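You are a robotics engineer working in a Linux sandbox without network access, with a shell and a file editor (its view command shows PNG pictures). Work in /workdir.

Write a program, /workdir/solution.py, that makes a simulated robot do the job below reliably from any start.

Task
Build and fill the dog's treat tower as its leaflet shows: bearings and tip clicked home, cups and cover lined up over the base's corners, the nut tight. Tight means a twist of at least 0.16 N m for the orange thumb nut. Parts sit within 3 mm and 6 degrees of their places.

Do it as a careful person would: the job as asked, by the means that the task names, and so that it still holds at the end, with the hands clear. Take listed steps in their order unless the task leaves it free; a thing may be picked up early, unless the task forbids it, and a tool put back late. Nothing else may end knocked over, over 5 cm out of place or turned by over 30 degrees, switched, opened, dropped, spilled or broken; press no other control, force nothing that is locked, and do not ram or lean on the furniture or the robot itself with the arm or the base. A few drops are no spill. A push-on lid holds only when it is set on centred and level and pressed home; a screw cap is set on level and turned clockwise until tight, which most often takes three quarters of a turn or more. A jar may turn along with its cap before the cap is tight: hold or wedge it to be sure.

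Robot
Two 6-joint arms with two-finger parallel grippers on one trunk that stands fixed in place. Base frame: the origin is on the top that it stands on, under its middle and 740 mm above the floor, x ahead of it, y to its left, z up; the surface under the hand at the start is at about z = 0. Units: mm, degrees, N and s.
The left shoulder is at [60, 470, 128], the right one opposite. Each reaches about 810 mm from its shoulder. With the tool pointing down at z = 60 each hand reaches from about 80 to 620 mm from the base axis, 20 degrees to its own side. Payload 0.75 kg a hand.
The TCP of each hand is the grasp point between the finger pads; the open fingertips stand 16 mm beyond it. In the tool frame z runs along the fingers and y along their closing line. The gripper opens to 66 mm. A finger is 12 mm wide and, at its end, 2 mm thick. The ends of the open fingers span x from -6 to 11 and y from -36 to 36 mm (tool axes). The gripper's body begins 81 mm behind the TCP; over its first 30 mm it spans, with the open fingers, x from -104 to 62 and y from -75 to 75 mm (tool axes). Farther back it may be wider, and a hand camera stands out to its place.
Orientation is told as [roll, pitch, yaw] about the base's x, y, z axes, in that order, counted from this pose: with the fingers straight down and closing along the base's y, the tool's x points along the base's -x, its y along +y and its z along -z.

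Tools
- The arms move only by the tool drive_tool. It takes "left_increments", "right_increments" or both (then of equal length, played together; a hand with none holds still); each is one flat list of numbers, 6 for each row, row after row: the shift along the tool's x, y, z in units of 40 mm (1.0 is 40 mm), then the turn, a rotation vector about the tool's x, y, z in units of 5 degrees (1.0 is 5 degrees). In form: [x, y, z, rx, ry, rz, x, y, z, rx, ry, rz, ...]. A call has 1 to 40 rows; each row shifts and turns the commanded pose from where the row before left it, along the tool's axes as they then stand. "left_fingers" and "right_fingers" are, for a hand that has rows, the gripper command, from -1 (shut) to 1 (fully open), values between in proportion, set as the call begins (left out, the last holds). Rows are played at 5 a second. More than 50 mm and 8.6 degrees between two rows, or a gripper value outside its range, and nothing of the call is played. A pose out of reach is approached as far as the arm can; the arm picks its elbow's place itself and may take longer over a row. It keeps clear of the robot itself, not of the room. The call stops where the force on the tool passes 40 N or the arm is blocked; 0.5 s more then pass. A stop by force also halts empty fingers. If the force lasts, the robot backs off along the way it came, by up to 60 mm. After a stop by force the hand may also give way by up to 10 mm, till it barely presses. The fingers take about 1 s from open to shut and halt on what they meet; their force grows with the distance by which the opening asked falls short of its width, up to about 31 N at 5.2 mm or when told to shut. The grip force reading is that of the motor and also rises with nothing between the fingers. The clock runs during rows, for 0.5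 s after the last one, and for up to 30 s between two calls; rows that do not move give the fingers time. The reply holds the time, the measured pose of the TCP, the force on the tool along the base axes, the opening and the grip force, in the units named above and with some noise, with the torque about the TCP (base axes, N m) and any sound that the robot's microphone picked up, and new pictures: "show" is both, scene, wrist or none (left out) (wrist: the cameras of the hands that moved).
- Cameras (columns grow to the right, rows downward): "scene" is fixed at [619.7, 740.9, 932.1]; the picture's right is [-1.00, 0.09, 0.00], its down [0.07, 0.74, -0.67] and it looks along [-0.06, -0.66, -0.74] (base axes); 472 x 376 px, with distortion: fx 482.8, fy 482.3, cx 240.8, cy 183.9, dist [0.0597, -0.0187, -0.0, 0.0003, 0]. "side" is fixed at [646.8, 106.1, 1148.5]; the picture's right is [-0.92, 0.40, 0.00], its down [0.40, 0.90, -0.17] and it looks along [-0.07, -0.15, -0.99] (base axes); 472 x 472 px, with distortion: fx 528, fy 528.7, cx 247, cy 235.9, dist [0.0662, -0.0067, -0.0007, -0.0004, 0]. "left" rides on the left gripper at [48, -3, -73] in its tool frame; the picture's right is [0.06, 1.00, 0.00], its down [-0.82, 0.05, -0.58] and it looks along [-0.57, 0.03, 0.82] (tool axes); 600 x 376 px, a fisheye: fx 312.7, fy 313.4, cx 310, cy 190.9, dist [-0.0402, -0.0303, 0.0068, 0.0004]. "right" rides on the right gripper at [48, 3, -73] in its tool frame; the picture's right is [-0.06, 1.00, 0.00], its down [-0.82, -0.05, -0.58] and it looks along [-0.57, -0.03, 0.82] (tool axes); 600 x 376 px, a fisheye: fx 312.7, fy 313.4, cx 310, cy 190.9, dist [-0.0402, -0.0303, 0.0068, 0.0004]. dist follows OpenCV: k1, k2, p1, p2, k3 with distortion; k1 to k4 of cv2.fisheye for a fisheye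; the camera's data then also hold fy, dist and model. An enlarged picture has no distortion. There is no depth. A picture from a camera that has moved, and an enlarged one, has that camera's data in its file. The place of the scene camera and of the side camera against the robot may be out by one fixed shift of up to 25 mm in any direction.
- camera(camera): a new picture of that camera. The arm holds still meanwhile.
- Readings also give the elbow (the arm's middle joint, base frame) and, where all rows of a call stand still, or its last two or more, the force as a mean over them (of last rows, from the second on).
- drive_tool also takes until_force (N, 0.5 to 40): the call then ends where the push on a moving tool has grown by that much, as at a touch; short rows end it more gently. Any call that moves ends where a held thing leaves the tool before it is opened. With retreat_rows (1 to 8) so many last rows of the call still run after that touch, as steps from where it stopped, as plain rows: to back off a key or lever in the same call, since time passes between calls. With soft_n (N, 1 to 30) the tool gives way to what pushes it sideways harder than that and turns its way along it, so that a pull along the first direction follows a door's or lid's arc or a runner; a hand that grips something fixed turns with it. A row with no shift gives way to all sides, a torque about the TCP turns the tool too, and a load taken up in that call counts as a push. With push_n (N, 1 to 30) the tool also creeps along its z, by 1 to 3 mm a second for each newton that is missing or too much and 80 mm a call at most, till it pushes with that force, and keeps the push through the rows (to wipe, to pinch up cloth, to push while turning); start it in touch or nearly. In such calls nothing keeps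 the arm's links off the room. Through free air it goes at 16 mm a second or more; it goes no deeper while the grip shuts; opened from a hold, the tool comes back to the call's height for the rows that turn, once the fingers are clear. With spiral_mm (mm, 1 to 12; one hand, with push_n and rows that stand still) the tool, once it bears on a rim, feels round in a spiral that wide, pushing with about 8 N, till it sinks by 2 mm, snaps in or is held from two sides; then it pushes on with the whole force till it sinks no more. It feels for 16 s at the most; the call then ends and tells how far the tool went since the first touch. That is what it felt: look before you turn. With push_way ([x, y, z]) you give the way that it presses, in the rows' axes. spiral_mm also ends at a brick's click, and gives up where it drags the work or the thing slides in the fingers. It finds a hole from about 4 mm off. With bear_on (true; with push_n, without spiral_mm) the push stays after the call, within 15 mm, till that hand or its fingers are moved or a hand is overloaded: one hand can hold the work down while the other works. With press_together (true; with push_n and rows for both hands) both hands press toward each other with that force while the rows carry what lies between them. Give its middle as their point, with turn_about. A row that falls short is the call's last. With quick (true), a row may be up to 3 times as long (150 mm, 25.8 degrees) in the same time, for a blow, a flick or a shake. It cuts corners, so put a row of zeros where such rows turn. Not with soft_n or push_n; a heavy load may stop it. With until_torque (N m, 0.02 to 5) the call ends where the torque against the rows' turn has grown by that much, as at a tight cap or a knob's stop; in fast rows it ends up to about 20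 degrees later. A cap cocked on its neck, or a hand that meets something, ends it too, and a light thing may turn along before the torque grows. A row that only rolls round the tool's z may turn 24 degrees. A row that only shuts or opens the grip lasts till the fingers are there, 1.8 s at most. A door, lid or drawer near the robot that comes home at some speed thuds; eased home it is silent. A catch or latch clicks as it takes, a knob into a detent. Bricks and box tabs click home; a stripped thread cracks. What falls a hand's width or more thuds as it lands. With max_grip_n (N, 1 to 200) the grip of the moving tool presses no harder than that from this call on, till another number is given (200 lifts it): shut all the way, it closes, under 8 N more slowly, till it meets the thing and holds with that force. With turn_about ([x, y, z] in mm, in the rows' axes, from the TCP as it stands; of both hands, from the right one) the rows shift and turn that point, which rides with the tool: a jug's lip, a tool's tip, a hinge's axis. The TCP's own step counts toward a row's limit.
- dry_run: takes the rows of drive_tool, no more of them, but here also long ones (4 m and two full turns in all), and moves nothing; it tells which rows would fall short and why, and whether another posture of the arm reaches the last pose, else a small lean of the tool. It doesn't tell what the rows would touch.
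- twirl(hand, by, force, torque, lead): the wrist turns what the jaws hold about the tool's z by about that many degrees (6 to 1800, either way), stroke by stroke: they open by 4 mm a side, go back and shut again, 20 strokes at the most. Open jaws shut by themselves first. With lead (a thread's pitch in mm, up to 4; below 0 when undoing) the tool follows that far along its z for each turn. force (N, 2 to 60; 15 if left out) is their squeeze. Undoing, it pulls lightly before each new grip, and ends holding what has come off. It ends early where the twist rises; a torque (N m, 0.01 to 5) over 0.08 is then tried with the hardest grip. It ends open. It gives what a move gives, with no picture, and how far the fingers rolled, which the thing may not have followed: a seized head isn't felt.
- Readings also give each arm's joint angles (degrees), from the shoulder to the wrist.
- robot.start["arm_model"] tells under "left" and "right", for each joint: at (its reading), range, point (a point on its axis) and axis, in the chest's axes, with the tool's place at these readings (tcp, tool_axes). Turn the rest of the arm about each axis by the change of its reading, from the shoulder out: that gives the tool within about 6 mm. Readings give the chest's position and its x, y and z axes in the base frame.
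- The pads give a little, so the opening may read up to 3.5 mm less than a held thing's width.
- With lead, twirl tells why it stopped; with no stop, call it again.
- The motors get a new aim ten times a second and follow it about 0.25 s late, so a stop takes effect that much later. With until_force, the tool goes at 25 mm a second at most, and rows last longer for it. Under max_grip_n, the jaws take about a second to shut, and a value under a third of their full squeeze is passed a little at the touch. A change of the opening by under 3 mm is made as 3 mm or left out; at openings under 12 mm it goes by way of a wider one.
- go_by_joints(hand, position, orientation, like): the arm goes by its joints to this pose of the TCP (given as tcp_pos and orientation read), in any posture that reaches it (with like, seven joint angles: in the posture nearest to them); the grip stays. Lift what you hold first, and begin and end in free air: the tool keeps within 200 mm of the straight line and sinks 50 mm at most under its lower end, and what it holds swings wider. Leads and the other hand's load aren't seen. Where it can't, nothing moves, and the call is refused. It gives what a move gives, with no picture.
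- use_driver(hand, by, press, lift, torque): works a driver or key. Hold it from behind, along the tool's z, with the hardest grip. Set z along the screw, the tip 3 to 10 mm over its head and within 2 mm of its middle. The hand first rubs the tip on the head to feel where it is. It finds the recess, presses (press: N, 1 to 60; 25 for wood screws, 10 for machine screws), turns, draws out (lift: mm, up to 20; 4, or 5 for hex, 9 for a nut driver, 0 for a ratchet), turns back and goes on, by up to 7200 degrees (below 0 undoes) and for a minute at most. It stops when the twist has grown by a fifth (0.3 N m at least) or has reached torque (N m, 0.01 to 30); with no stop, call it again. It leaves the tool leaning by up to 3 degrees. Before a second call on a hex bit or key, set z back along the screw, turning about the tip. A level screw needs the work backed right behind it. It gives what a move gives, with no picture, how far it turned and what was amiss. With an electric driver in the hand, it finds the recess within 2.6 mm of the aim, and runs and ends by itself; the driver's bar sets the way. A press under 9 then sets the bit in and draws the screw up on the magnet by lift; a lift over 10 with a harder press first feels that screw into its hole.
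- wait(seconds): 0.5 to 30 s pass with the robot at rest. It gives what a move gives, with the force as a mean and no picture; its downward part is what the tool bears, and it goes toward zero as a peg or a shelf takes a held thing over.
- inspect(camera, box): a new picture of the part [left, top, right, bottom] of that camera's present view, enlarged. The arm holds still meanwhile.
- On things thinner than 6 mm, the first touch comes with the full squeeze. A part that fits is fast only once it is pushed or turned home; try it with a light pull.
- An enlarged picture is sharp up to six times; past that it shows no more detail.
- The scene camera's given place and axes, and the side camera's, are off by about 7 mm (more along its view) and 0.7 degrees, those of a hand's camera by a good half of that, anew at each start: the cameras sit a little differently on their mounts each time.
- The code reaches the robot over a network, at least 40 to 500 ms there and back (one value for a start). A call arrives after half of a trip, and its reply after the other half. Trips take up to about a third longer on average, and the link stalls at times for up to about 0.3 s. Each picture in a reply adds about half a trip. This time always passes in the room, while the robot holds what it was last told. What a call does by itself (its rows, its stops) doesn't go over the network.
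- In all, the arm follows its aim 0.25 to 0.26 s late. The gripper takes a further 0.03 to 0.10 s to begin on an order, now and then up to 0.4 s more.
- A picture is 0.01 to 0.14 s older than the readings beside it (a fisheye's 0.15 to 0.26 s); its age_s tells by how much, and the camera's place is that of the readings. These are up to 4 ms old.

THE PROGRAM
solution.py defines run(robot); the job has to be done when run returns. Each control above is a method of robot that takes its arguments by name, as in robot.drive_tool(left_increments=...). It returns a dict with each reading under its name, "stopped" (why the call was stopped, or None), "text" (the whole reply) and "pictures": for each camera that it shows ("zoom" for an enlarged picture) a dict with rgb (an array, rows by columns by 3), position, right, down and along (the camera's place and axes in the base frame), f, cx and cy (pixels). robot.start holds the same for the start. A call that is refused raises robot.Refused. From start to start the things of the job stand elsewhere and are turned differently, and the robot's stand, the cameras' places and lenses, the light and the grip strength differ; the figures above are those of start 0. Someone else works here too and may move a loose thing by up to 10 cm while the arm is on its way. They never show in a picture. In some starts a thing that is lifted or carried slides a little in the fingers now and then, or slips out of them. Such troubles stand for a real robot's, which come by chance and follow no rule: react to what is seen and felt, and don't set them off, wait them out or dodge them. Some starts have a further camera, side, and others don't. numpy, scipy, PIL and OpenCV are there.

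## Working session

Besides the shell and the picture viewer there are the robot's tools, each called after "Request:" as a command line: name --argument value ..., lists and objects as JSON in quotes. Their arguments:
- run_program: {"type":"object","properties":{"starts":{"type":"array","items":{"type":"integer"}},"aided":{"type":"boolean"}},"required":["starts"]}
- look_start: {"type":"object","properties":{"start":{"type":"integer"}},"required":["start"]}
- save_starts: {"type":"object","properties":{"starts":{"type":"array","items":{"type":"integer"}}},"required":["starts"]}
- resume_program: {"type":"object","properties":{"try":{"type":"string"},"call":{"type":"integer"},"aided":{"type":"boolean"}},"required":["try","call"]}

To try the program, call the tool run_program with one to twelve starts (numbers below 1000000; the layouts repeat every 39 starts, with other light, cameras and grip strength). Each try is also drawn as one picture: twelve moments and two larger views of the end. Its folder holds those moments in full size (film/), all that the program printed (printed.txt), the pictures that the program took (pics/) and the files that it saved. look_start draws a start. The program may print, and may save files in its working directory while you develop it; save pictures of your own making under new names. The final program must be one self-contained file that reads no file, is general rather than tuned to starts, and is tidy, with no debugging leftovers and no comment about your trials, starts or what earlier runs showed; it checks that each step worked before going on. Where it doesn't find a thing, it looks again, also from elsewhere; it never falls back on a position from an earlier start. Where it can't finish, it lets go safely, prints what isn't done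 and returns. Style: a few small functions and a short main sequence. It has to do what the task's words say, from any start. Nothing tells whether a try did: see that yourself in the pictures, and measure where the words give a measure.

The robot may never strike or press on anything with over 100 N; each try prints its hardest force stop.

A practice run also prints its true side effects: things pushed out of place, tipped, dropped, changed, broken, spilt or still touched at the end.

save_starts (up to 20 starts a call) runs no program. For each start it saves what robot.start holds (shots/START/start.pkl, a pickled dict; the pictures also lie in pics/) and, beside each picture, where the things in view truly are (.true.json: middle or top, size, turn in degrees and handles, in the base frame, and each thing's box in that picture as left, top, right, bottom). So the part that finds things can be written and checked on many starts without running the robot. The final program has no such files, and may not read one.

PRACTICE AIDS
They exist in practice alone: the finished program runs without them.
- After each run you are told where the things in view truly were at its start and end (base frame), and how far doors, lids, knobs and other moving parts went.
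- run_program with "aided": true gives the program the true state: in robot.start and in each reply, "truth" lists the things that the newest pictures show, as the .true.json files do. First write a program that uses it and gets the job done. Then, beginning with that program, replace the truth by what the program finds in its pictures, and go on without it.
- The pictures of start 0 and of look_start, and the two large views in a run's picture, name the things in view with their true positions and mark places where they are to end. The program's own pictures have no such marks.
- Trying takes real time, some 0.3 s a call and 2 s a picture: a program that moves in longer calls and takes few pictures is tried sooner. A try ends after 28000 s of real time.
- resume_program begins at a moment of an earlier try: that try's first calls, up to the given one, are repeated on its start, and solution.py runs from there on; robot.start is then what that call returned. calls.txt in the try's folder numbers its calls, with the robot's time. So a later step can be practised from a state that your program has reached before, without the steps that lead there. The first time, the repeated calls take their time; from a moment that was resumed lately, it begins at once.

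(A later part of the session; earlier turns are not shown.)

```bash
cd /workdir; cat src/f_work.py src/z_main.py
```

```text
# ---------------------------------------------------------------- looking at the tower

def watch(bench, arm):
    """Puts a free hand where its camera sees the tower from the side, between the open fingers."""
    goal = arm.facing(apply(bench.base.T, (0, 0, 65)), -25 * arm.side, 25, 300, 0.1)
    if norm(gap(arm.T, goal)[:3]) > 20:
        arm.travel(goal)
        arm.fingers(OPEN)


def on_rod(bench, arm, part, height, twist=0):
    """Where to aim a part on the rod: at this twist to the base, or if round, turned as suits the arm.

    The aim is a little short, since an arm that is held up at a shoulder of the rod gives way forward."""
    T, ahead = bench.base.T @ frame((0, 0, height), turn("z", twist)), turn("z", arm.heading_to(bench.base.middle))
    return frame(T[:3, 3] - 0.6 * ahead[:, 0], T[:3, :3] if part.kind in LOBED else ahead)


def height_of(bench, T):
    return T[2, 3] - bench.base.T[2, 3]


def twist_of(bench, part):
    """How far a three-armed part is turned against the base, told by the arm that faces the right hand."""
    return wrapped(yaw_of(part.T) - yaw_of(bench.base.T) - 30, 120) + 30


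def tower_views(bench):
    whole = np.vstack([outline_of(bench.tower, 10), apply(bench.base.T, (0, 0, ROD + 10))])
    for arm in bench.arms:
        arm.play([])
    return [bench.hand_view(arm, whole) for arm in bench.arms]


def measure(bench, views, part, doubt):
    """Fits a part at the tower, the tiers' turns and both hands' cameras to the pictures. Returns the part's score."""
    sights = [(bench.picture(arm.name, arm.lens, outline_of([part], 10)), part.shape, part) for arm in bench.arms]
    for view in views:
        view.pose.doubt = (2, 2, 2, 0.3, 0.3, 0.3)
        sights += [(view, each.shape, each) for each in bench.tower if each is not part and each.kind in LOBED]
    for each in bench.tower[1:]:
        each.doubt = (0, 0, 0, 0, 0, 3 * (each.kind in LOBED))
    DEV('was', T=part.T)
    part.doubt = doubt + (5 * (part.kind in LOBED),)
    scores = fit(sights, (5, 4, 3, 2, 1.5, 1, 0.7, 0.7))
    DEV('align', sights=sights, scores=scores, part=part, bench=bench)
    part.doubt = FIXED
    return max(scores[:2])


def align(bench, arm, part):
    """Measures how the hand and the part in it stand to the tower. Tells whether it could."""
    views, part.T = tower_views(bench), arm.T @ arm.hold
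    if measure(bench, views, part, (3, 3, 3, 3, 3)) < 0.3:
        slides = [frame((x, 0, z), turn("y", angle)) for x in (-5, 0, 5) for z in (-5, 0, 5) for angle in range(-24, 25, 4)]
        part.T = likeliest(views, part.shape, [arm.T @ frame(PINCH) @ slide @ frame(-PINCH) @ arm.hold for slide in slides])
        if measure(bench, views, part, (3, 3, 3, 3, 3)) < 0.22:
            return False
    arm.errors[:2] += (apply(arm.lens.T @ inv(arm.mount), PINCH) - apply(arm.T, PINCH))[:2]
    arm.hold = inv(arm.T) @ part.T
    return True


def find_on_rod(bench, part):
    """Looks for the part on the rod, from its home up, and measures all tiers' turns. Tells whether it is there."""
    views = tower_views(bench)
    for each in [each for each in bench.tower[1:] if each.kind in LOBED and each is not part] + [part]:
        heights = np.arange(each.home, ROD + 2, 3) if each is part else [each.home]
        yaws = range(-60, 60, 4) if each.kind in LOBED else [0]
        frames = [bench.base.T @ frame((0, 0, height), turn("z", yaw)) for height in heights for yaw in yaws]
        each.T = likeliest(views, each.shape, frames)
    return measure(bench, views, part, (0.5, 0.5, 2, 1, 1)) > 0.25


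def find_in_cup(bench, part, cup):
    """Tells whether the treat lies in this cup of the top tier."""
    part.T = lifted(cup, FLOOR)
    views = [bench.hand_view(arm, outline_of([part], 20)) for arm in bench.arms]
    spots = [view.project(apply(part.T, ring(6, 13)))[None] for view in views]
    scores = [(sample(view.likeness(part.kind), top) * view.holds(top)).mean() for view, top in zip(views, spots)]
    DEV('cup', views=views, part=part, scores=np.array(scores))
    return max(scores) > 0.25


# ---------------------------------------------------------------- handling the parts

PINCH = np.array([10.0, 0.0, TIP])      # between the corners of the fingers that are lowest when they lean
LOW = 38.0                              # a height of a carried part's foot that clears the loose ones
MOST_LEAN = 52                          # beyond it the wrist straightens out and the camera comes down to the board
STROKE = (22, -48)                      # the left hand's swing about the nut; farther round it nears the leaflet
TIGHT = 0.25                            # the twist to bring on the nut, in N m, with a margin for the reading's noise
# for each kind: where the fingers' corners take it, its width there, the grip's force and the tool's lean
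GRIPS = {"bearing": ((0, 0, 1), 22, 200, 40), "nut": ((0, 0, 3), 29, 200, 43), "tip": ((0, 0, 3), 17.9, 200, 40),
         "cover": ((-KNOB, 0, 6), 13.6, 200, 22), **dict.fromkeys(TIERS, ((-CUP, 0, 3), 41.9, 200, 30)),
         **dict.fromkeys(TREATS, ((0, 0, 9), 22.2, 4, 43))}
# how far below the rod's end a part is first aimed, and how far it has to get to be past the rod's shoulder
DIPS = {"bearing": (7, 5.5), "nut": (7, 5.5), "tip": (7, 2.3), **dict.fromkeys(LOBED, (5, 3.5))}


def pinching(place, heading, lean):
    axes = hand_axes(heading, lean)
    return frame(place - axes @ PINCH, axes)


def grasp_of(arm, part, swing=0, more_lean=0):
    """The tool's frame for taking a part. A round one near the shoulder is taken from one side, to keep the wrist bent."""
    spot, _, _, lean = GRIPS[part.kind]
    if part.kind in LOBED:
        yaw = wrapped(yaw_of(part.T) - 30, 120) + 30
        part.T, heading = part.T @ frame(axes=turn("z", yaw - yaw_of(part.T))), 38 - yaw / 2 + swing / 3
    else:
        swing += np.interp(norm((part.middle - arm.points[0])[:2]), (480, 620), (35, 0))
        part.T, heading = frame(part.T[:3, 3], turn("z", arm.heading_to(part.middle) - swing * arm.side)), 0
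    return part.T @ pinching(spot, heading, lean + more_lean)


def clearance(bench, part, points):
    """How far some points stay from the rod and from all parts but this one."""
    solids = [apply(other.T, solid) for other in bench.tower + bench.loose if other is not part for solid in other.shape.solids]
    ways = np.vstack([ring(1, 0)[::2], UP]).T
    spread = points @ ways
    return min((spread - (solid @ ways).max(0)).max(1).min() for solid in solids + [apply(bench.base.T, drum(4, 0, ROD))])


def free_grasp(bench, arm, part):
    """The grasp of a loose part, swung outward and leant as far as it takes to reach it and to leave the hand room."""
    def room(change):
        T = grasp_of(arm, part, *change)
        return min(6, clearance(bench, part, apply(T, hand_points(arm.width)))) if arm.reaches(lifted(T, 40)) else -np.inf

    return grasp_of(arm, part, *max(((swing, lean) for swing in range(0, 61, 10) for lean in (0, 5, 9)), key=room))


def sight(bench, arm, part):
    """Takes a close look at a loose part and puts it where the hand sees it. Tells whether it is there."""
    view = bench.hand_view(arm, outline_of([part], 15))
    guesses = [Part(part.kind, best_match(view, part.kind, T, 12, 10)[1]) for T in ways_to_lie(part)]
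    for guess in guesses:
        fallen, lobed = guess is not guesses[0], part.kind in LOBED
        guess.doubt = (4, 4, 2, 5, 5, 5) if fallen and lobed else (4, 4, 1, 0, 0, 5 * lobed)
        guess.score = fit([(view, guess.shape, guess)], (5, 3, 2, 1.5, 1, 0.7))[0] * (0.8 if fallen else 1)
    seen = max(guesses, key=lambda guess: guess.score)
    DEV('sight', view=view, part=seen, was=part.T, score=seen.score, all=[guess.score for guess in guesses])
    there = seen.score > 0.25 and not mistaken(view, seen)
    part.T = seen.T if there else part.T
    return there


def grip(arm, part, goal):
    """Comes down on a part from just above it and takes hold. Tells whether that worked."""
    (spot, width, force, _), opening = GRIPS[part.kind], arm.width
    arm.move(lifted(goal, 15), goal, pace=6)
    DEV('down', arm=arm, goal=goal)
    arm.span = arm.fingers(0, force, 7)
    if not 0.7 * width < arm.span < width + 2:
        DEV('missed', arm=arm, goal=goal)
        arm.fingers(opening)
        arm.move(lifted(goal, 40), pace=10)
        return False
    arm.hold = inv(arm.T) @ part.T
    arm.hold[1, 3] -= apply(arm.hold, spot)[1]
    return True


def pick(bench, arm, part):
    """Lifts a loose part. Tells whether it is in the hand."""
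    arm.fingers(GRIPS[part.kind][1] + 14)
    arm.travel(lifted(free_grasp(bench, arm, part), 40))
    arm.reset()
    if not (sight(bench, arm, part) and grip(arm, part, free_grasp(bench, arm, part))):
        return False
    arm.source = part.T
    arm.move(lifted(arm.T, LOW - part.T[2, 3]), pace=8)
    return True


def overlean(arm, T):
    """By how many degrees the hand would have to lean too far to have the held part at T."""
    return max(0, np.degrees(np.arccos(-(T @ inv(arm.hold))[2, 2])) - MOST_LEAN)


def holding(arm, T):
    """The tool's frame that has the held part at T, though tilted if it has turned far in the fingers."""
    tilt = np.radians(overlean(arm, T)) * (T @ inv(arm.hold))[:3, 1]
    return nudged(T, np.r_[0, 0, 0, tilt]) @ inv(arm.hold)


def carry(bench, arm, part, T):
    """Takes the held part low over the board to the tower's side, then up and across to T; high if the way isn't free."""
    gate = apply(bench.base.T, (85 + part.shape.radius) * turn("z", 110 if arm.side > 0 else -65)[:, 0])
    path = [holding(arm, frame(stop, T[:3, :3])) for stop in ((*gate[:2], LOW), (*gate[:2], T[2, 3]), T[:3, 3])]
    load = np.vstack([hand_points(arm.width), apply(arm.hold, np.vstack(part.shape.solids)[::6])])
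    swept = [apply(nudged(arm.T, step), load) for step in np.linspace(0, gap(arm.T, path[0]), 10)]
    DEV('way', room=round(clearance(bench, part, np.vstack(swept)), 1))
    if clearance(bench, part, np.vstack(swept)) > 2:
        arm.move(*path, pace=25)
    else:
        arm.travel(path[-1])
    arm.reset()


def let_go(arm, spread=8):
    arm.hold = None
    arm.fingers(arm.width + spread, still=4)


def put_back(arm):
    """Sets the held part down where it was picked up."""
    arm.travel(holding(arm, lifted(arm.source, 20)))
    arm.move(holding(arm, arm.source), pace=4)
    let_go(arm)


def thread(bench, arm, part):
    """Brings the held part over the rod's end and starts it down the rod. Tells whether it went on."""
    end, (dip, enough) = on_rod(bench, arm, part, ROD), DIPS[part.kind]
    carry(bench, arm, part, lifted(end, 10))
    align(bench, arm, part)
    for attempt in range(6):
        for height in (10, 4, -dip)[attempt == 0:]:
            arm.move(holding(arm, lifted(end, height)), pace=3)
        DEV('peck', arm=arm, goal=holding(arm, lifted(end, height)))
        if align(bench, arm, part) and height_of(bench, part.T) < ROD - enough:
            return True
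        if overlean(arm, end) > 12:
            break
    put_back(arm)
    return False


def lower(bench, arm, part, height, twist=0):
    """Slides the held part down the rod. Where it binds, the hand eases back and measures again."""
    binds, goal = 0, None
    while goal != height and binds < 3:
        goal = max(height, height_of(bench, arm.T @ arm.hold) - 12)
        arm.move(holding(arm, on_rod(bench, arm, part, goal, twist)), pace=4)
        if height_of(bench, arm.T @ arm.hold) > goal + 5:
            DEV('BIND', arm=arm, goal=holding(arm, on_rod(bench, arm, part, goal)))
            binds, goal = binds + 1, None
            arm.move(lifted(arm.T, 3), pace=2)
            align(bench, arm, part)


def set_down(bench, arm, part, height):
    """Lowers a part that is on the rod, if the hand still has it, and lets it go."""
    with suppress(Slipped, Trouble):
        if arm.hold is not None:
            lower(bench, arm, part, height + 7)
            if part.kind in LOBED:
                align(bench, arm, part)
            lower(bench, arm, part, height)
    let_go(arm)


def withdraw(bench, arm):
    arm.move(lifted(arm.T, 12), pace=6)
    watch(bench, arm)


def bear_down(arm, T):
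    """Pushes down ever harder, along the upright through T, till something snaps in."""
    for force in (10, 15, 20, 25, 30, 34, 38):
        if arm.clicked or not arm.push(arm.solve(lifted(T, (arm.T - T)[2, 3]), arm.q), force, still=3):
            break
        DEV('push%d' % force, arm=arm, goal=T)
    arm.relax()


def press_home(bench, arm, part, width):
    """Presses a part on the rod with the fingers' corners, this far apart, till it has clicked home."""
    top = pinching(apply(bench.base.T, (0, 0, part.home + outline_of([Part(part.kind, np.eye(4))])[:, 2].max())),
                   arm.heading_to(bench.base.middle), 40)
    for _ in range(3):
        if not arm.clicked:
            arm.travel(lifted(top, 14))
            arm.fingers(width)
            arm.move(lifted(top, -1), pace=3)
            bear_down(arm, top)
        withdraw(bench, arm)
        if find_on_rod(bench, part) and height_of(bench, part.T) < part.home + (2 if arm.clicked else 0.5):
            print(f"the {part.kind} {'has clicked' if arm.clicked else 'lies'} home at {height_of(bench, part.T):.1f} mm")
            return
        arm.clicked = False
    raise Trouble(f"the {part.kind} doesn't click home")


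def next_turn(bench, layers, twist, leeway):
    """The lowest layer that isn't right down at this twist, with that twist; first any above it that are in the way."""
    for level, part in enumerate(layers):
        if abs(wrapped(twist_of(bench, part) - twist, 120)) > leeway or height_of(bench, part.T) > part.home + 2:
            return next_turn(bench, layers[level + 1:], twist_of(bench, part), 8) or (part, twist)
    return None


def out_of_line(bench, leeway):
    """Looks at the tower. Returns the layer that has to be turned first and where to, or None if all are in line."""
    layers = [part for part in bench.tower[1:] if part.kind in LOBED]
    for arm in bench.arms[::-1]:
        watch(bench, arm)
    if not find_on_rod(bench, layers[-1]):
        raise Trouble(f"the {layers[-1].kind} part is not to be seen on the rod")
    DEV('yaws', yaws=np.array([twist_of(bench, part) for part in layers]), h=round(height_of(bench, layers[-1].T), 1))
    return next_turn(bench, layers, 0, leeway)


def turn_layer(bench, arm, part, twist):
    """Takes a layer on the rod, lays it right down and turns it toward this twist, as far as the wrist allows."""
    goal = grasp_of(arm, part)
    now = yaw_of(inv(bench.base.T) @ part.T)
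    way = np.clip(twist - now, -45, 45)
    arm.fingers(OPEN if part.kind in TIERS else 30)
    arm.travel(lifted(goal, 40))
    arm.reset()
    with suppress(Slipped):
        if grip(arm, part, goal):
            for step in np.linspace(0, way, int(abs(way) / 8) + 2)[1:]:
                lower(bench, arm, part, part.home, now + step)
    let_go(arm)
    withdraw(bench, arm)


def line_up(bench, leeway=2):
    """Lays the tiers and the cover right down and over the base's corners."""
    for _ in range(12):
        wrong = out_of_line(bench, leeway)
        if not wrong:
            return
        turn_layer(bench, bench.right, *wrong)
    raise Trouble("the cups can't be lined up")


def swing_round(bench, arm, height, start, end):
    """Swings the hand about the rod with the fingers at the nut. Returns the twist on it, in N m."""
    place, heading = apply(bench.base.T, (0, 0, height + 3)), arm.heading_to(bench.base.middle)
    swings = np.linspace(start, end, int(abs(end - start) / 8) + 2)[1:]
    arm.move(*(pinching(place, heading + swing, 43) for swing in swings), pace=36, still=3)
    return arm.reply[arm.name + "_torque"][2]


def tighten(bench, arm, nut):
    """Runs the nut down, stroke by stroke, with a grip that slips before the thread could strip. Returns its twist."""
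    arm.fingers(44)
    arm.travel(pinching(apply(nut.T, (0, 0, 3)), arm.heading_to(nut.middle), 43))
    (first, last), idle, near_seat, swing = STROKE, [], 0, 0
    for stroke in range(60):
        if stroke % 4 == 0 and not find_on_rod(bench, nut):
            break
        height = max(nut.home, height_of(bench, nut.T) - 0.24 * (stroke % 4))
        near_seat += height < nut.home + 1
        swing_round(bench, arm, height, swing, first)
        arm.reset()
        arm.fingers(0, 26 if near_seat < 10 else 200, 6)
        swing, step = first, 10 if near_seat else first - last
        while swing > last:
            twist, swing = swing_round(bench, arm, height, swing, swing - step), swing - step
            DEV('twist', h=height, swing=swing, twist=twist, arm=arm)
            friction = np.median(idle or [0.1])
            if near_seat and twist > friction + TIGHT:
                let_go(arm, 14)
                withdraw(bench, arm)
                return twist - friction
        idle += [twist] * (not near_seat)
        arm.fingers(44)
    raise Trouble("the nut doesn't come tight")


def loosen(bench, arm, nut):
    """Undoes the nut by one stroke, which frees the tiers."""
    first, last = STROKE
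    arm.fingers(44)
    arm.travel(pinching(apply(nut.T, (0, 0, 3)), arm.heading_to(nut.middle) + last, 43))
    arm.fingers(0, 200, 6)
    swing_round(bench, arm, nut.home, last, first)
    let_go(arm, 14)
    withdraw(bench, arm)


def settle(arm, goal):
    """Comes down on the goal over again, till the fingers come to rest close to it."""
    target = goal
    for leeway in np.linspace(0.6, 1.5, 7):
        arm.move(lifted(target, 8), target, pace=3)
        miss = apply(arm.T, PINCH) - apply(goal, PINCH)
        DEV('settle', arm=arm, goal=goal)
        if norm(miss * (1, 1, 0.4)) < leeway:
            return
        target = nudged(target, np.r_[-0.3 * np.clip(miss, -2, 2), 0, 0, 0])


def drop_in(bench, arm, part, cup):
    """Lowers the held treat into a cup, as far as the fingers allow, and lets it go. Tells whether it lies there.

    Behind the rod the fingers come down astride it, and low down the hand leans more to keep its palm off the rod's end."""
    place = apply(cup, (0, 0, RIM - 2.5))
    heading, lean, height = arm.heading_to(place), GRIPS[part.kind][3], place[2] + 7
    if abs(wrapped(yaw_of(cup) - heading)) < 45:
        heading, lean, height = yaw_of(cup), 54 if place[2] < BOARD + ROD - 70 else lean, BOARD + ROD + 10
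    carry(bench, arm, part, frame((*place[:2], height), turn("z", heading)))
    align(bench, arm, part)
    goal = pinching(place, heading, lean)
    goal[:2, 3] += (place - apply(goal @ arm.hold, part.shape.middle))[:2]
    settle(arm, goal)
    DEV('release', arm=arm, goal=goal)
    let_go(arm, 4)
    arm.move(arm.raised(arm.T), pace=20)
    return find_in_cup(bench, part, cup)


# ---------------------------------------------------------------- the leaflet's steps

def relocate(bench, arm, part):
    """Looks for a part round where it was last known, then all over the board."""
    bench.loose.remove(part)
    view = bench.look(arm, (*part.middle[:2], BOARD), 0, 8, 250)
    DEV('pic', view=view)
    found = bench.spot(arm, [view], [part.kind]) or bench.search(arm, [part.kind])
    if not found:
        raise Trouble(f"the {part.kind} part is not to be found")
    DEV('found', at=found[0].T[:3, 3], score=found[0].score)
    bench.loose += found


def deliver(bench, arm, kind, home, bring, arrived):
    """Fetches a part of this kind to the tower, over again if it is missed or slips. Returns the part."""
    for _ in range(6):
        parts = [part for part in bench.loose if part.kind == kind] or bench.search(arm, [kind])
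        if not parts:
            break
        part = min(parts, key=lambda part: norm(part.middle - bench.base.middle))
        bench.loose += [part] * (part not in bench.loose)
        part.home, arm.clicked = home, False
        watch(bench, arm.other)
        try:
            done = pick(bench, arm, part) and bring(part)
        except Slipped as slip:
            DEV('SLIP', kind=kind, at=slip.args[0][:3, 3] - bench.base.T[:3, 3])
            watch(bench, arm)
            done = arrived(part)
            part.T = part.T if done else slip.args[0]
        if done:
            bench.loose.remove(part)
            return part
        relocate(bench, arm, part)
    raise Trouble(f"the {kind} part can't be brought to the tower")


def mount(bench, arm, kind, home):
    part = deliver(bench, arm, kind, home, lambda part: thread(bench, arm, part), lambda part: find_on_rod(bench, part))
    bench.tower.append(part)
    return part


def add_layer(bench, kind, home):
    set_down(bench, bench.right, mount(bench, bench.right, kind, home), home - 1)
    withdraw(bench, bench.right)
    line_up(bench)


def add_bearing(bench, home):
    bearing = mount(bench, bench.left, "bearing", home)
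    set_down(bench, bench.left, bearing, home + 4)
    press_home(bench, bench.left, bearing, 14)


def fill_cup(bench, kind, tier, corner):
    def cup():
        return tier.T @ frame(axes=turn("z", corner)) @ frame((CUP, 0, 0))

    deliver(bench, bench.left, kind, None, lambda part: drop_in(bench, bench.left, part, cup()),
            lambda part: find_in_cup(bench, part, cup()))


def add_treats(bench, kind):
    tier = [part for part in bench.tower if part.kind in TIERS][-1]
    for corner in (-60, 60, 180):
        fill_cup(bench, kind, tier, corner)
    line_up(bench)


def add_nut(bench):
    nut = mount(bench, bench.left, "nut", NUT)
    set_down(bench, bench.left, nut, NUT + 9)
    for _ in range(3):
        twist = tighten(bench, bench.left, nut)
        if not out_of_line(bench, 3.5):
            print(f"the nut holds a twist of {twist:.2f} N m")
            return
        loosen(bench, bench.left, nut)
        line_up(bench)
    raise Trouble("the cups don't stay lined up under the nut")


def add_tip(bench):
    arm = bench.left
    tip = mount(bench, arm, "tip", CAP)
    with suppress(Slipped):
        if arm.hold is not None:
            bear_down(arm, holding(arm, on_rod(bench, arm, tip, CAP)))
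    let_go(arm)
    press_home(bench, arm, tip, 0)
    line_up(bench, 4.5)


def leaflet():
    """The steps in the leaflet's order, each with its name."""
    steps = [("finding the parts", Bench.survey)]
    for level, (tier, treat) in enumerate(zip(TIERS, TREATS)):
        home = BASE_TOP + level * TIER_PITCH
        steps += [(f"{tier} tier", add_layer, tier, home), (f"{tier} tier's bearing", add_bearing, home + SEAT),
                  (f"{treat} treats", add_treats, treat)]
    return steps + [("cover", add_layer, "cover", COVER), ("nut", add_nut), ("tip", add_tip)]


def stand_clear(bench):
    """Puts down whatever is still held and takes both hands away."""
    for arm in bench.arms:
        with suppress(Trouble, Slipped, bench.robot.Refused):
            if arm.hold is not None:
                put_back(arm)
        with suppress(Trouble, bench.robot.Refused):
            let_go(arm)
            arm.park()


def run(robot):
    bench, steps = Bench(robot), leaflet()
    try:
        while steps:
            _, step, *details = steps[0]
            step(bench, *details)
            steps.pop(0)
        print("the tower is built and filled")
    except (Trouble, Slipped, robot.Refused, np.linalg.LinAlgError) as trouble:
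        print(f"stopped: {trouble}. Not done:", ", ".join(name for name, *_ in steps))
    finally:
        stand_clear(bench)
```

```bash
cd /workdir; cat src/c_parts.py src/e_bench.py
```

```text
# ---------------------------------------------------------------- the parts, each from the middle of its foot

BOARD = 9.0                 # the board's top
CUP = 48.0                  # from the rod to a cup's middle
KNOB = 55.0                 # from the rod to a knob of the cover
ROD = 112.0                 # from the base's foot to the rod's end
BASE_TOP, TIER_PITCH = 12.0, 21.0
SEAT, FLOOR, RIM = 14.0, 4.5, 20.0      # the heights in a tier of its bearing, and of its cups' floors and rims
COVER, NUT, CAP = 75.0, 86.0, 102.0     # the heights of the cover, the nut and the tip when they are home
TIERS, TREATS = ("teal", "yellow", "pink"), ("liver", "spinach", "oat")


def tier_shape(colour):
    solids = thrice(drum(20.95, 0, 20, 0.5, (-CUP, 0)), block((-30, -10), (-8, 8), (0, 11.7))) + [drum(14.2, 0, 17.6, 0.5)]
    return Shape(colour, solids, [(rim, -1) for rim in thrice(ring(17.8, 20, (-CUP, 0)))])


SHAPES = {
    "base": Shape("blue", [np.vstack(thrice(drum(25.85, 0, BASE_TOP, 0.8, (-47.65, 0))))],
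                  hidden=lambda points: (points[:, 2] < 3) & (norm(points[:, :2], axis=1) < 64)),
    "cover": Shape("blue", thrice(drum(20.9, 0, 5.2, 0.5, (-CUP, 0)), drum(6.8, 2, 16.3, 1.5, (-KNOB, 0)),
                                  block((-30, -10), (-8.2, 8.2), (0, 4.6))) + [drum(14.2, 0, 10.5, 0.5)]),
    "bearing": Shape("red", [ring(9.43, 7)]),
    "nut": Shape("orange", [np.vstack([ring(14.9, 3.3), ring(14.9, 12.1), ring(14.57, 13.1)])],
                 [(ring(4, 13.1), -1), (ring(14.57, 13.1), 1)]),
    "tip": Shape("red", [np.vstack([drum(8.93, 0, 14.4, 0.3), ring(5.3, 18.7)])]),
    **{colour: tier_shape(colour) for colour in TIERS},
    **{colour: Shape(colour, [drum(11.1, 0, 13, 0.8)]) for colour in TREATS},
}
LOBED = ("base", "cover") + TIERS
RESTS = {**dict.fromkeys(SHAPES, BOARD), **dict.fromkeys(TREATS, BOARD + 1.5), "bearing": BOARD + 6}   # mat, stands


def finger_shape(width):
    """The ends of both fingers, in the tool's frame."""
    return Shape("finger", [np.vstack([block((-1.25, 8.5), side * (width / 2 + np.array([0, 1.5])), [16]),
                                       block((-6.75, 15.55), side * (width / 2 + np.array([0, 13.2])), [-16])])
                            for side in (-1, 1)], hidden=lambda points: points[:, 2] < -14)


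def hand_points(width):
    """Points all over the fingers and the gripper's body, in the tool's frame."""
    fingers = [block(np.linspace(-1.25 - 0.17 * back, 10 + 0.22 * back, 3),
                     side * (width / 2 + np.linspace(0, 1.5 + 0.365 * back, 3)), [16 - back])
               for back in range(0, 98, 6) for side in (-1, 1)]
    return np.vstack(fingers + [block(np.linspace(-104, 62, 10), np.linspace(-75, 75, 14), (-81, -111))])


class Part(Pose):
    def __init__(self, kind, T):
        super().__init__(T)
        self.kind, self.shape, self.score = kind, SHAPES[kind], 0.0
        self.home = None                # its height on the rod when it is right down

    @property
    def middle(self):
        return apply(self.T, self.shape.middle)


# ---------------------------------------------------------------- finding them

GRID = np.stack(np.meshgrid(np.arange(200, 850, 2.0), np.arange(-550, 550, 2.0), indexing="ij"), -1)


def candidates(view, kind, area=((200, 850), (-550, 550)), known=()):
    """Parts of this kind that the view may show on the board, within ranges of x and y and apart from the known ones."""
    shape = SHAPES[kind]
    free = np.ones(view.size[::-1], np.float32)
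    for part in known:
        free[cv2.dilate(silhouette(view, part.shape, part.T), np.ones((7, 7))) > 0] = 0
    pixels = view.project(np.dstack([GRID, np.full(GRID.shape[:2], RESTS[kind] + shape.middle[2])]))
    alike = (sample(view.likeness(shape.colour) * free, pixels) * view.holds(pixels)).astype(np.float32)
    blobs = cv2.GaussianBlur(alike, (0, 0), shape.radius / 4) - cv2.GaussianBlur(alike, (0, 0), shape.radius / 2)
    peaks = (blobs > 0.02) & (blobs == cv2.dilate(blobs, np.ones((int(shape.radius),) * 2)))
    peaks &= ((GRID > np.min(area, axis=1)) & (GRID < np.max(area, axis=1))).all(-1)
    found = []
    for place in GRID[peaks][np.argsort(-blobs[peaks])][:8]:
        part = Part(kind, frame((*place, RESTS[kind])))
        part.score, part.T = best_match(view, kind, part.T, 0.7 * shape.radius, 60)
        if part.score > 0.15 and in_view(view, [part]) and not mistaken(view, part):
            part.doubt = (3, 3, 0, 0, 0, 5) if kind in LOBED else (3, 3, 3, 0, 0, 0)
            part.score *= fit([(view, shape, part)], (3, 2, 1.5, 1))[0]
            part.doubt = FIXED
            found += [part] * all(norm(part.middle - other.middle) > 5 for other in found)
    return found


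def mistaken(view, part):
    """Whether one red part has been taken for the other: the tip is red in its middle, a bearing is not."""
    middle = view.project(apply(part.T, ring(2.5, part.shape.middle[2])))[None]
    return part.shape.colour == "red" and (sample(view.likeness("red"), middle).mean() > 0.5) != (part.kind == "tip")


def ways_to_lie(part):
    """Frames for a part near its known place: as it is laid out, then as it may have come to lie after a fall."""
    flat = frame((*part.T[:2, 3], RESTS[part.kind]), turn("z", yaw_of(part.T)))
    if part.kind in LOBED:
        return [flat] + [flat @ frame((0, 0, 10), turn("ZYZ", way, 12, -way)) for way in range(0, 360, 60)]
    return [flat] + [lifted(flat, BOARD - flat[2, 3])] * (part.kind == "bearing")


def best_match(view, kind, T, reach, swing):
    """The best score and frame for a part near T, at its height, and turned by up to swing degrees."""
    yaws = np.arange(-swing, swing + 1, 10) if kind in LOBED else [0]
    trials = (match(view, SHAPES[kind], T @ frame(axes=turn("z", yaw)), reach) for yaw in yaws)
    score, best = max(trials, key=lambda trial: trial[0])
    sight = apply(best, SHAPES[kind].middle) - view.T[:3, 3]
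    return score, frame(best[:3, 3] + sight * (T[2, 3] - best[2, 3]) / sight[2], best[:3, :3])


def share_out(found, wanted):
    """Takes the candidates that most views agree on, as many of each kind as are wanted and no two in one place."""
    def votes(part):
        return sum(other.score for other in found + [part] if other.kind == part.kind and norm(other.middle - part.middle) < 10)

    parts, wanted = [], list(wanted)
    for part in sorted(found, key=votes, reverse=True):
        apart = all(norm(part.middle - other.middle) > 0.6 * max(part.shape.radius, other.shape.radius, 25) for other in parts)
        if part.score > 0.15 and part.kind in wanted and apart:
            wanted.remove(part.kind)
            parts.append(part)
    return parts


def in_view(view, parts):
    """The sights that a view offers of these parts."""
    return [(view, part.shape, part) for part in parts if view.holds(view.project(part.middle), 5)
            and view.T[2, 3] - part.middle[2] > 0.25 * norm(view.T[:3, 3] - part.middle)]


# ---------------------------------------------------------------- the bench: both arms, the cameras and a map of the parts

SMALL = ["nut", "tip"] + 3 * ["bearing", "liver", "spinach", "oat"]
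ROUND_BASE = ((0, 22, 270), (25, 30, 225), (-45, 38, 225), (0, 32, 220))    # swings, leans and distances to look from


def outline_of(parts, margin=0.0):
    """Points that enclose some parts."""
    points = np.vstack([apply(part.T, np.vstack(part.shape.solids)) for part in parts])
    return np.vstack([points + margin * step for step in (*np.eye(3), *-np.eye(3))])


def large_parts(view):
    return share_out([part for kind in LOBED for part in candidates(view, kind)], LOBED)


def adjust(views, parts, reaches):
    """Fits the parts' places and the cameras' poses to all views at once."""
    for part in parts:
        part.doubt = (8, 8, 0, 0, 0, 8)
    fit([sight for view in views for sight in in_view(view, parts)], reaches)
    for part in parts:
        part.doubt = FIXED


class Bench:
    def __init__(self, robot):
        self.robot = robot
        self.arms = self.left, self.right = Arm(robot, "left"), Arm(robot, "right")
        self.left.other, self.right.other = self.right, self.left
        self.loose, self.tower = [], []

    @property
    def base(self):
        return self.tower[0]

    def picture(self, camera, view, points=None):
        """A new picture from the camera that the view stands for, enlarged to some points if these are given."""
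        if points is None:
            return View(self.robot.camera(camera=camera)["pictures"][camera], view.pose)
        pixels = view.project(points)
        low, high = np.clip(pixels.min(0), 0, view.size - 24), np.clip(pixels.max(0), 24, view.size)
        box = np.r_[np.minimum(low, high - 24), high].round().astype(int).tolist()
        return View(self.robot.inspect(camera=camera, box=box)["pictures"]["zoom"], view.pose)

    def hand_view(self, arm, points=None):
        arm.lens.pose = Pose(arm.T @ arm.mount)
        return self.picture(arm.name, arm.lens, points)

    def look(self, arm, target, swing, lean, distance):
        """Takes the hand's camera to a target and returns its view."""
        arm.travel(arm.facing(np.array(target), swing * arm.side, lean, distance), still=3)
        return self.hand_view(arm)

    def survey(self):
        """Maps the parts, and with them both arms' errors."""
        for arm in self.arms:
            arm.park()
        views = self.overview()
        self.tower = self.tower or [self.seek_base(self.left)]
        for arm in self.arms:
            if sum(self.visit(arm, self.base, *stop) for stop in ROUND_BASE) < 2:
                raise Trouble(f"the {arm.name} hand's camera doesn't find the base")
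            arm.park()
        self.loose += self.search(self.right, set(LOBED) - {part.kind for part in self.tower + self.loose})
        self.loose = [part for part in self.loose if self.visit(self.right, part, 0, 12, 220)]
        self.right.park()
        self.refine(views)
        self.loose += self.search(self.left, SMALL)

    def overview(self):
        """Maps the large parts that the scene camera shows, if it shows the base well. Returns its views of them."""
        picture = self.robot.camera(camera="scene")["pictures"]["scene"]
        whole = View(picture, Pose(camera_frame(picture)))
        parts = large_parts(whole)
        self.tower = [part for part in parts if part.kind == "base" and part.score > 0.5]
        if not self.tower:
            return []
        self.loose, whole.pose.doubt = [part for part in parts if part is not self.base], (15, 15, 15, 1, 1, 1)
        views = [self.picture("scene", whole, outline_of([part], 20)) for part in parts]
        adjust(views, parts, (8, 6, 4, 3, 2, 1.5, 1))
        return views

    def seek_base(self, arm):
        """Looks for the base with a hand's camera, from one place after another."""
        for y in (0, -80, 80, 160):
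            for x in (490, 560):
                for part in large_parts(self.look(arm, (x, y, BOARD), 0, 8, 290)):
                    if part.kind == "base" and part.score > 0.25:
                        return part
        raise Trouble("the base is not to be found")

    def visit(self, arm, part, swing, lean, distance):
        """Looks at a mapped part to learn the arm's errors. Tells whether the part was there."""
        view = self.look(arm, part.middle, swing, lean, distance)
        view.pose.T = nudged(view.pose.T, gap(match(view, part.shape, part.T, 20 if arm.sightings else 70)[1], part.T))
        view.pose.doubt = (15, 15, 15, 4, 4, 4)
        score = fit([(view, part.shape, part)], (10, 7, 5, 3, 2))[0]
        DEV('visit', kind=part.kind, arm=arm.name, score=round(score, 2))
        if score > 0.4:
            fit(in_view(view, self.tower + self.loose), (7, 5, 3, 2, 1.5, 1))
            arm.sightings.append((arm.q, view))
            arm.find_fingers()
            arm.learn()
        return score > 0.4

    def refine(self, views):
        """Fits the map and both arms' errors to these views and all that the hands have taken."""
        for reach in (7, 4):
            for arm in self.arms:
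                for q, view in arm.sightings:
                    arm.tie(q, view.pose)
            taken = [view for arm in self.arms for _, view in arm.sightings]
            adjust(views + taken, self.tower + self.loose, (reach, 4, 3, 2, 1.5, 1, 1))
            for arm in self.arms:
                arm.learn()

    def search(self, arm, wanted):
        """Looks over the arm's half of the board for parts, and again from elsewhere if some are not found."""
        views, found = [], []
        for swing, distance in ((0, 260), (-25, 300)):
            if len(found) < len(wanted):
                targets = [self.base.T[:3, 3] + (x, y * arm.side, 0) for y in (120, 280) for x in (-50, 95)]
                views += [self.look(arm, target, swing, 8, distance) for target in targets]
                arm.park()
                found = self.spot(arm, views, wanted)
        return found

    def spot(self, arm, views, wanted):
        """The wanted parts that these views show on the arm's half of the board, apart from the known ones."""
        area = self.base.middle[:2, None] + [(-140, 170), (-120 * arm.side, 430 * arm.side)]
        found = [part for view in views for kind in set(wanted) for part in candidates(view, kind, area, self.tower + self.loose)]
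        return share_out(found, wanted)
```

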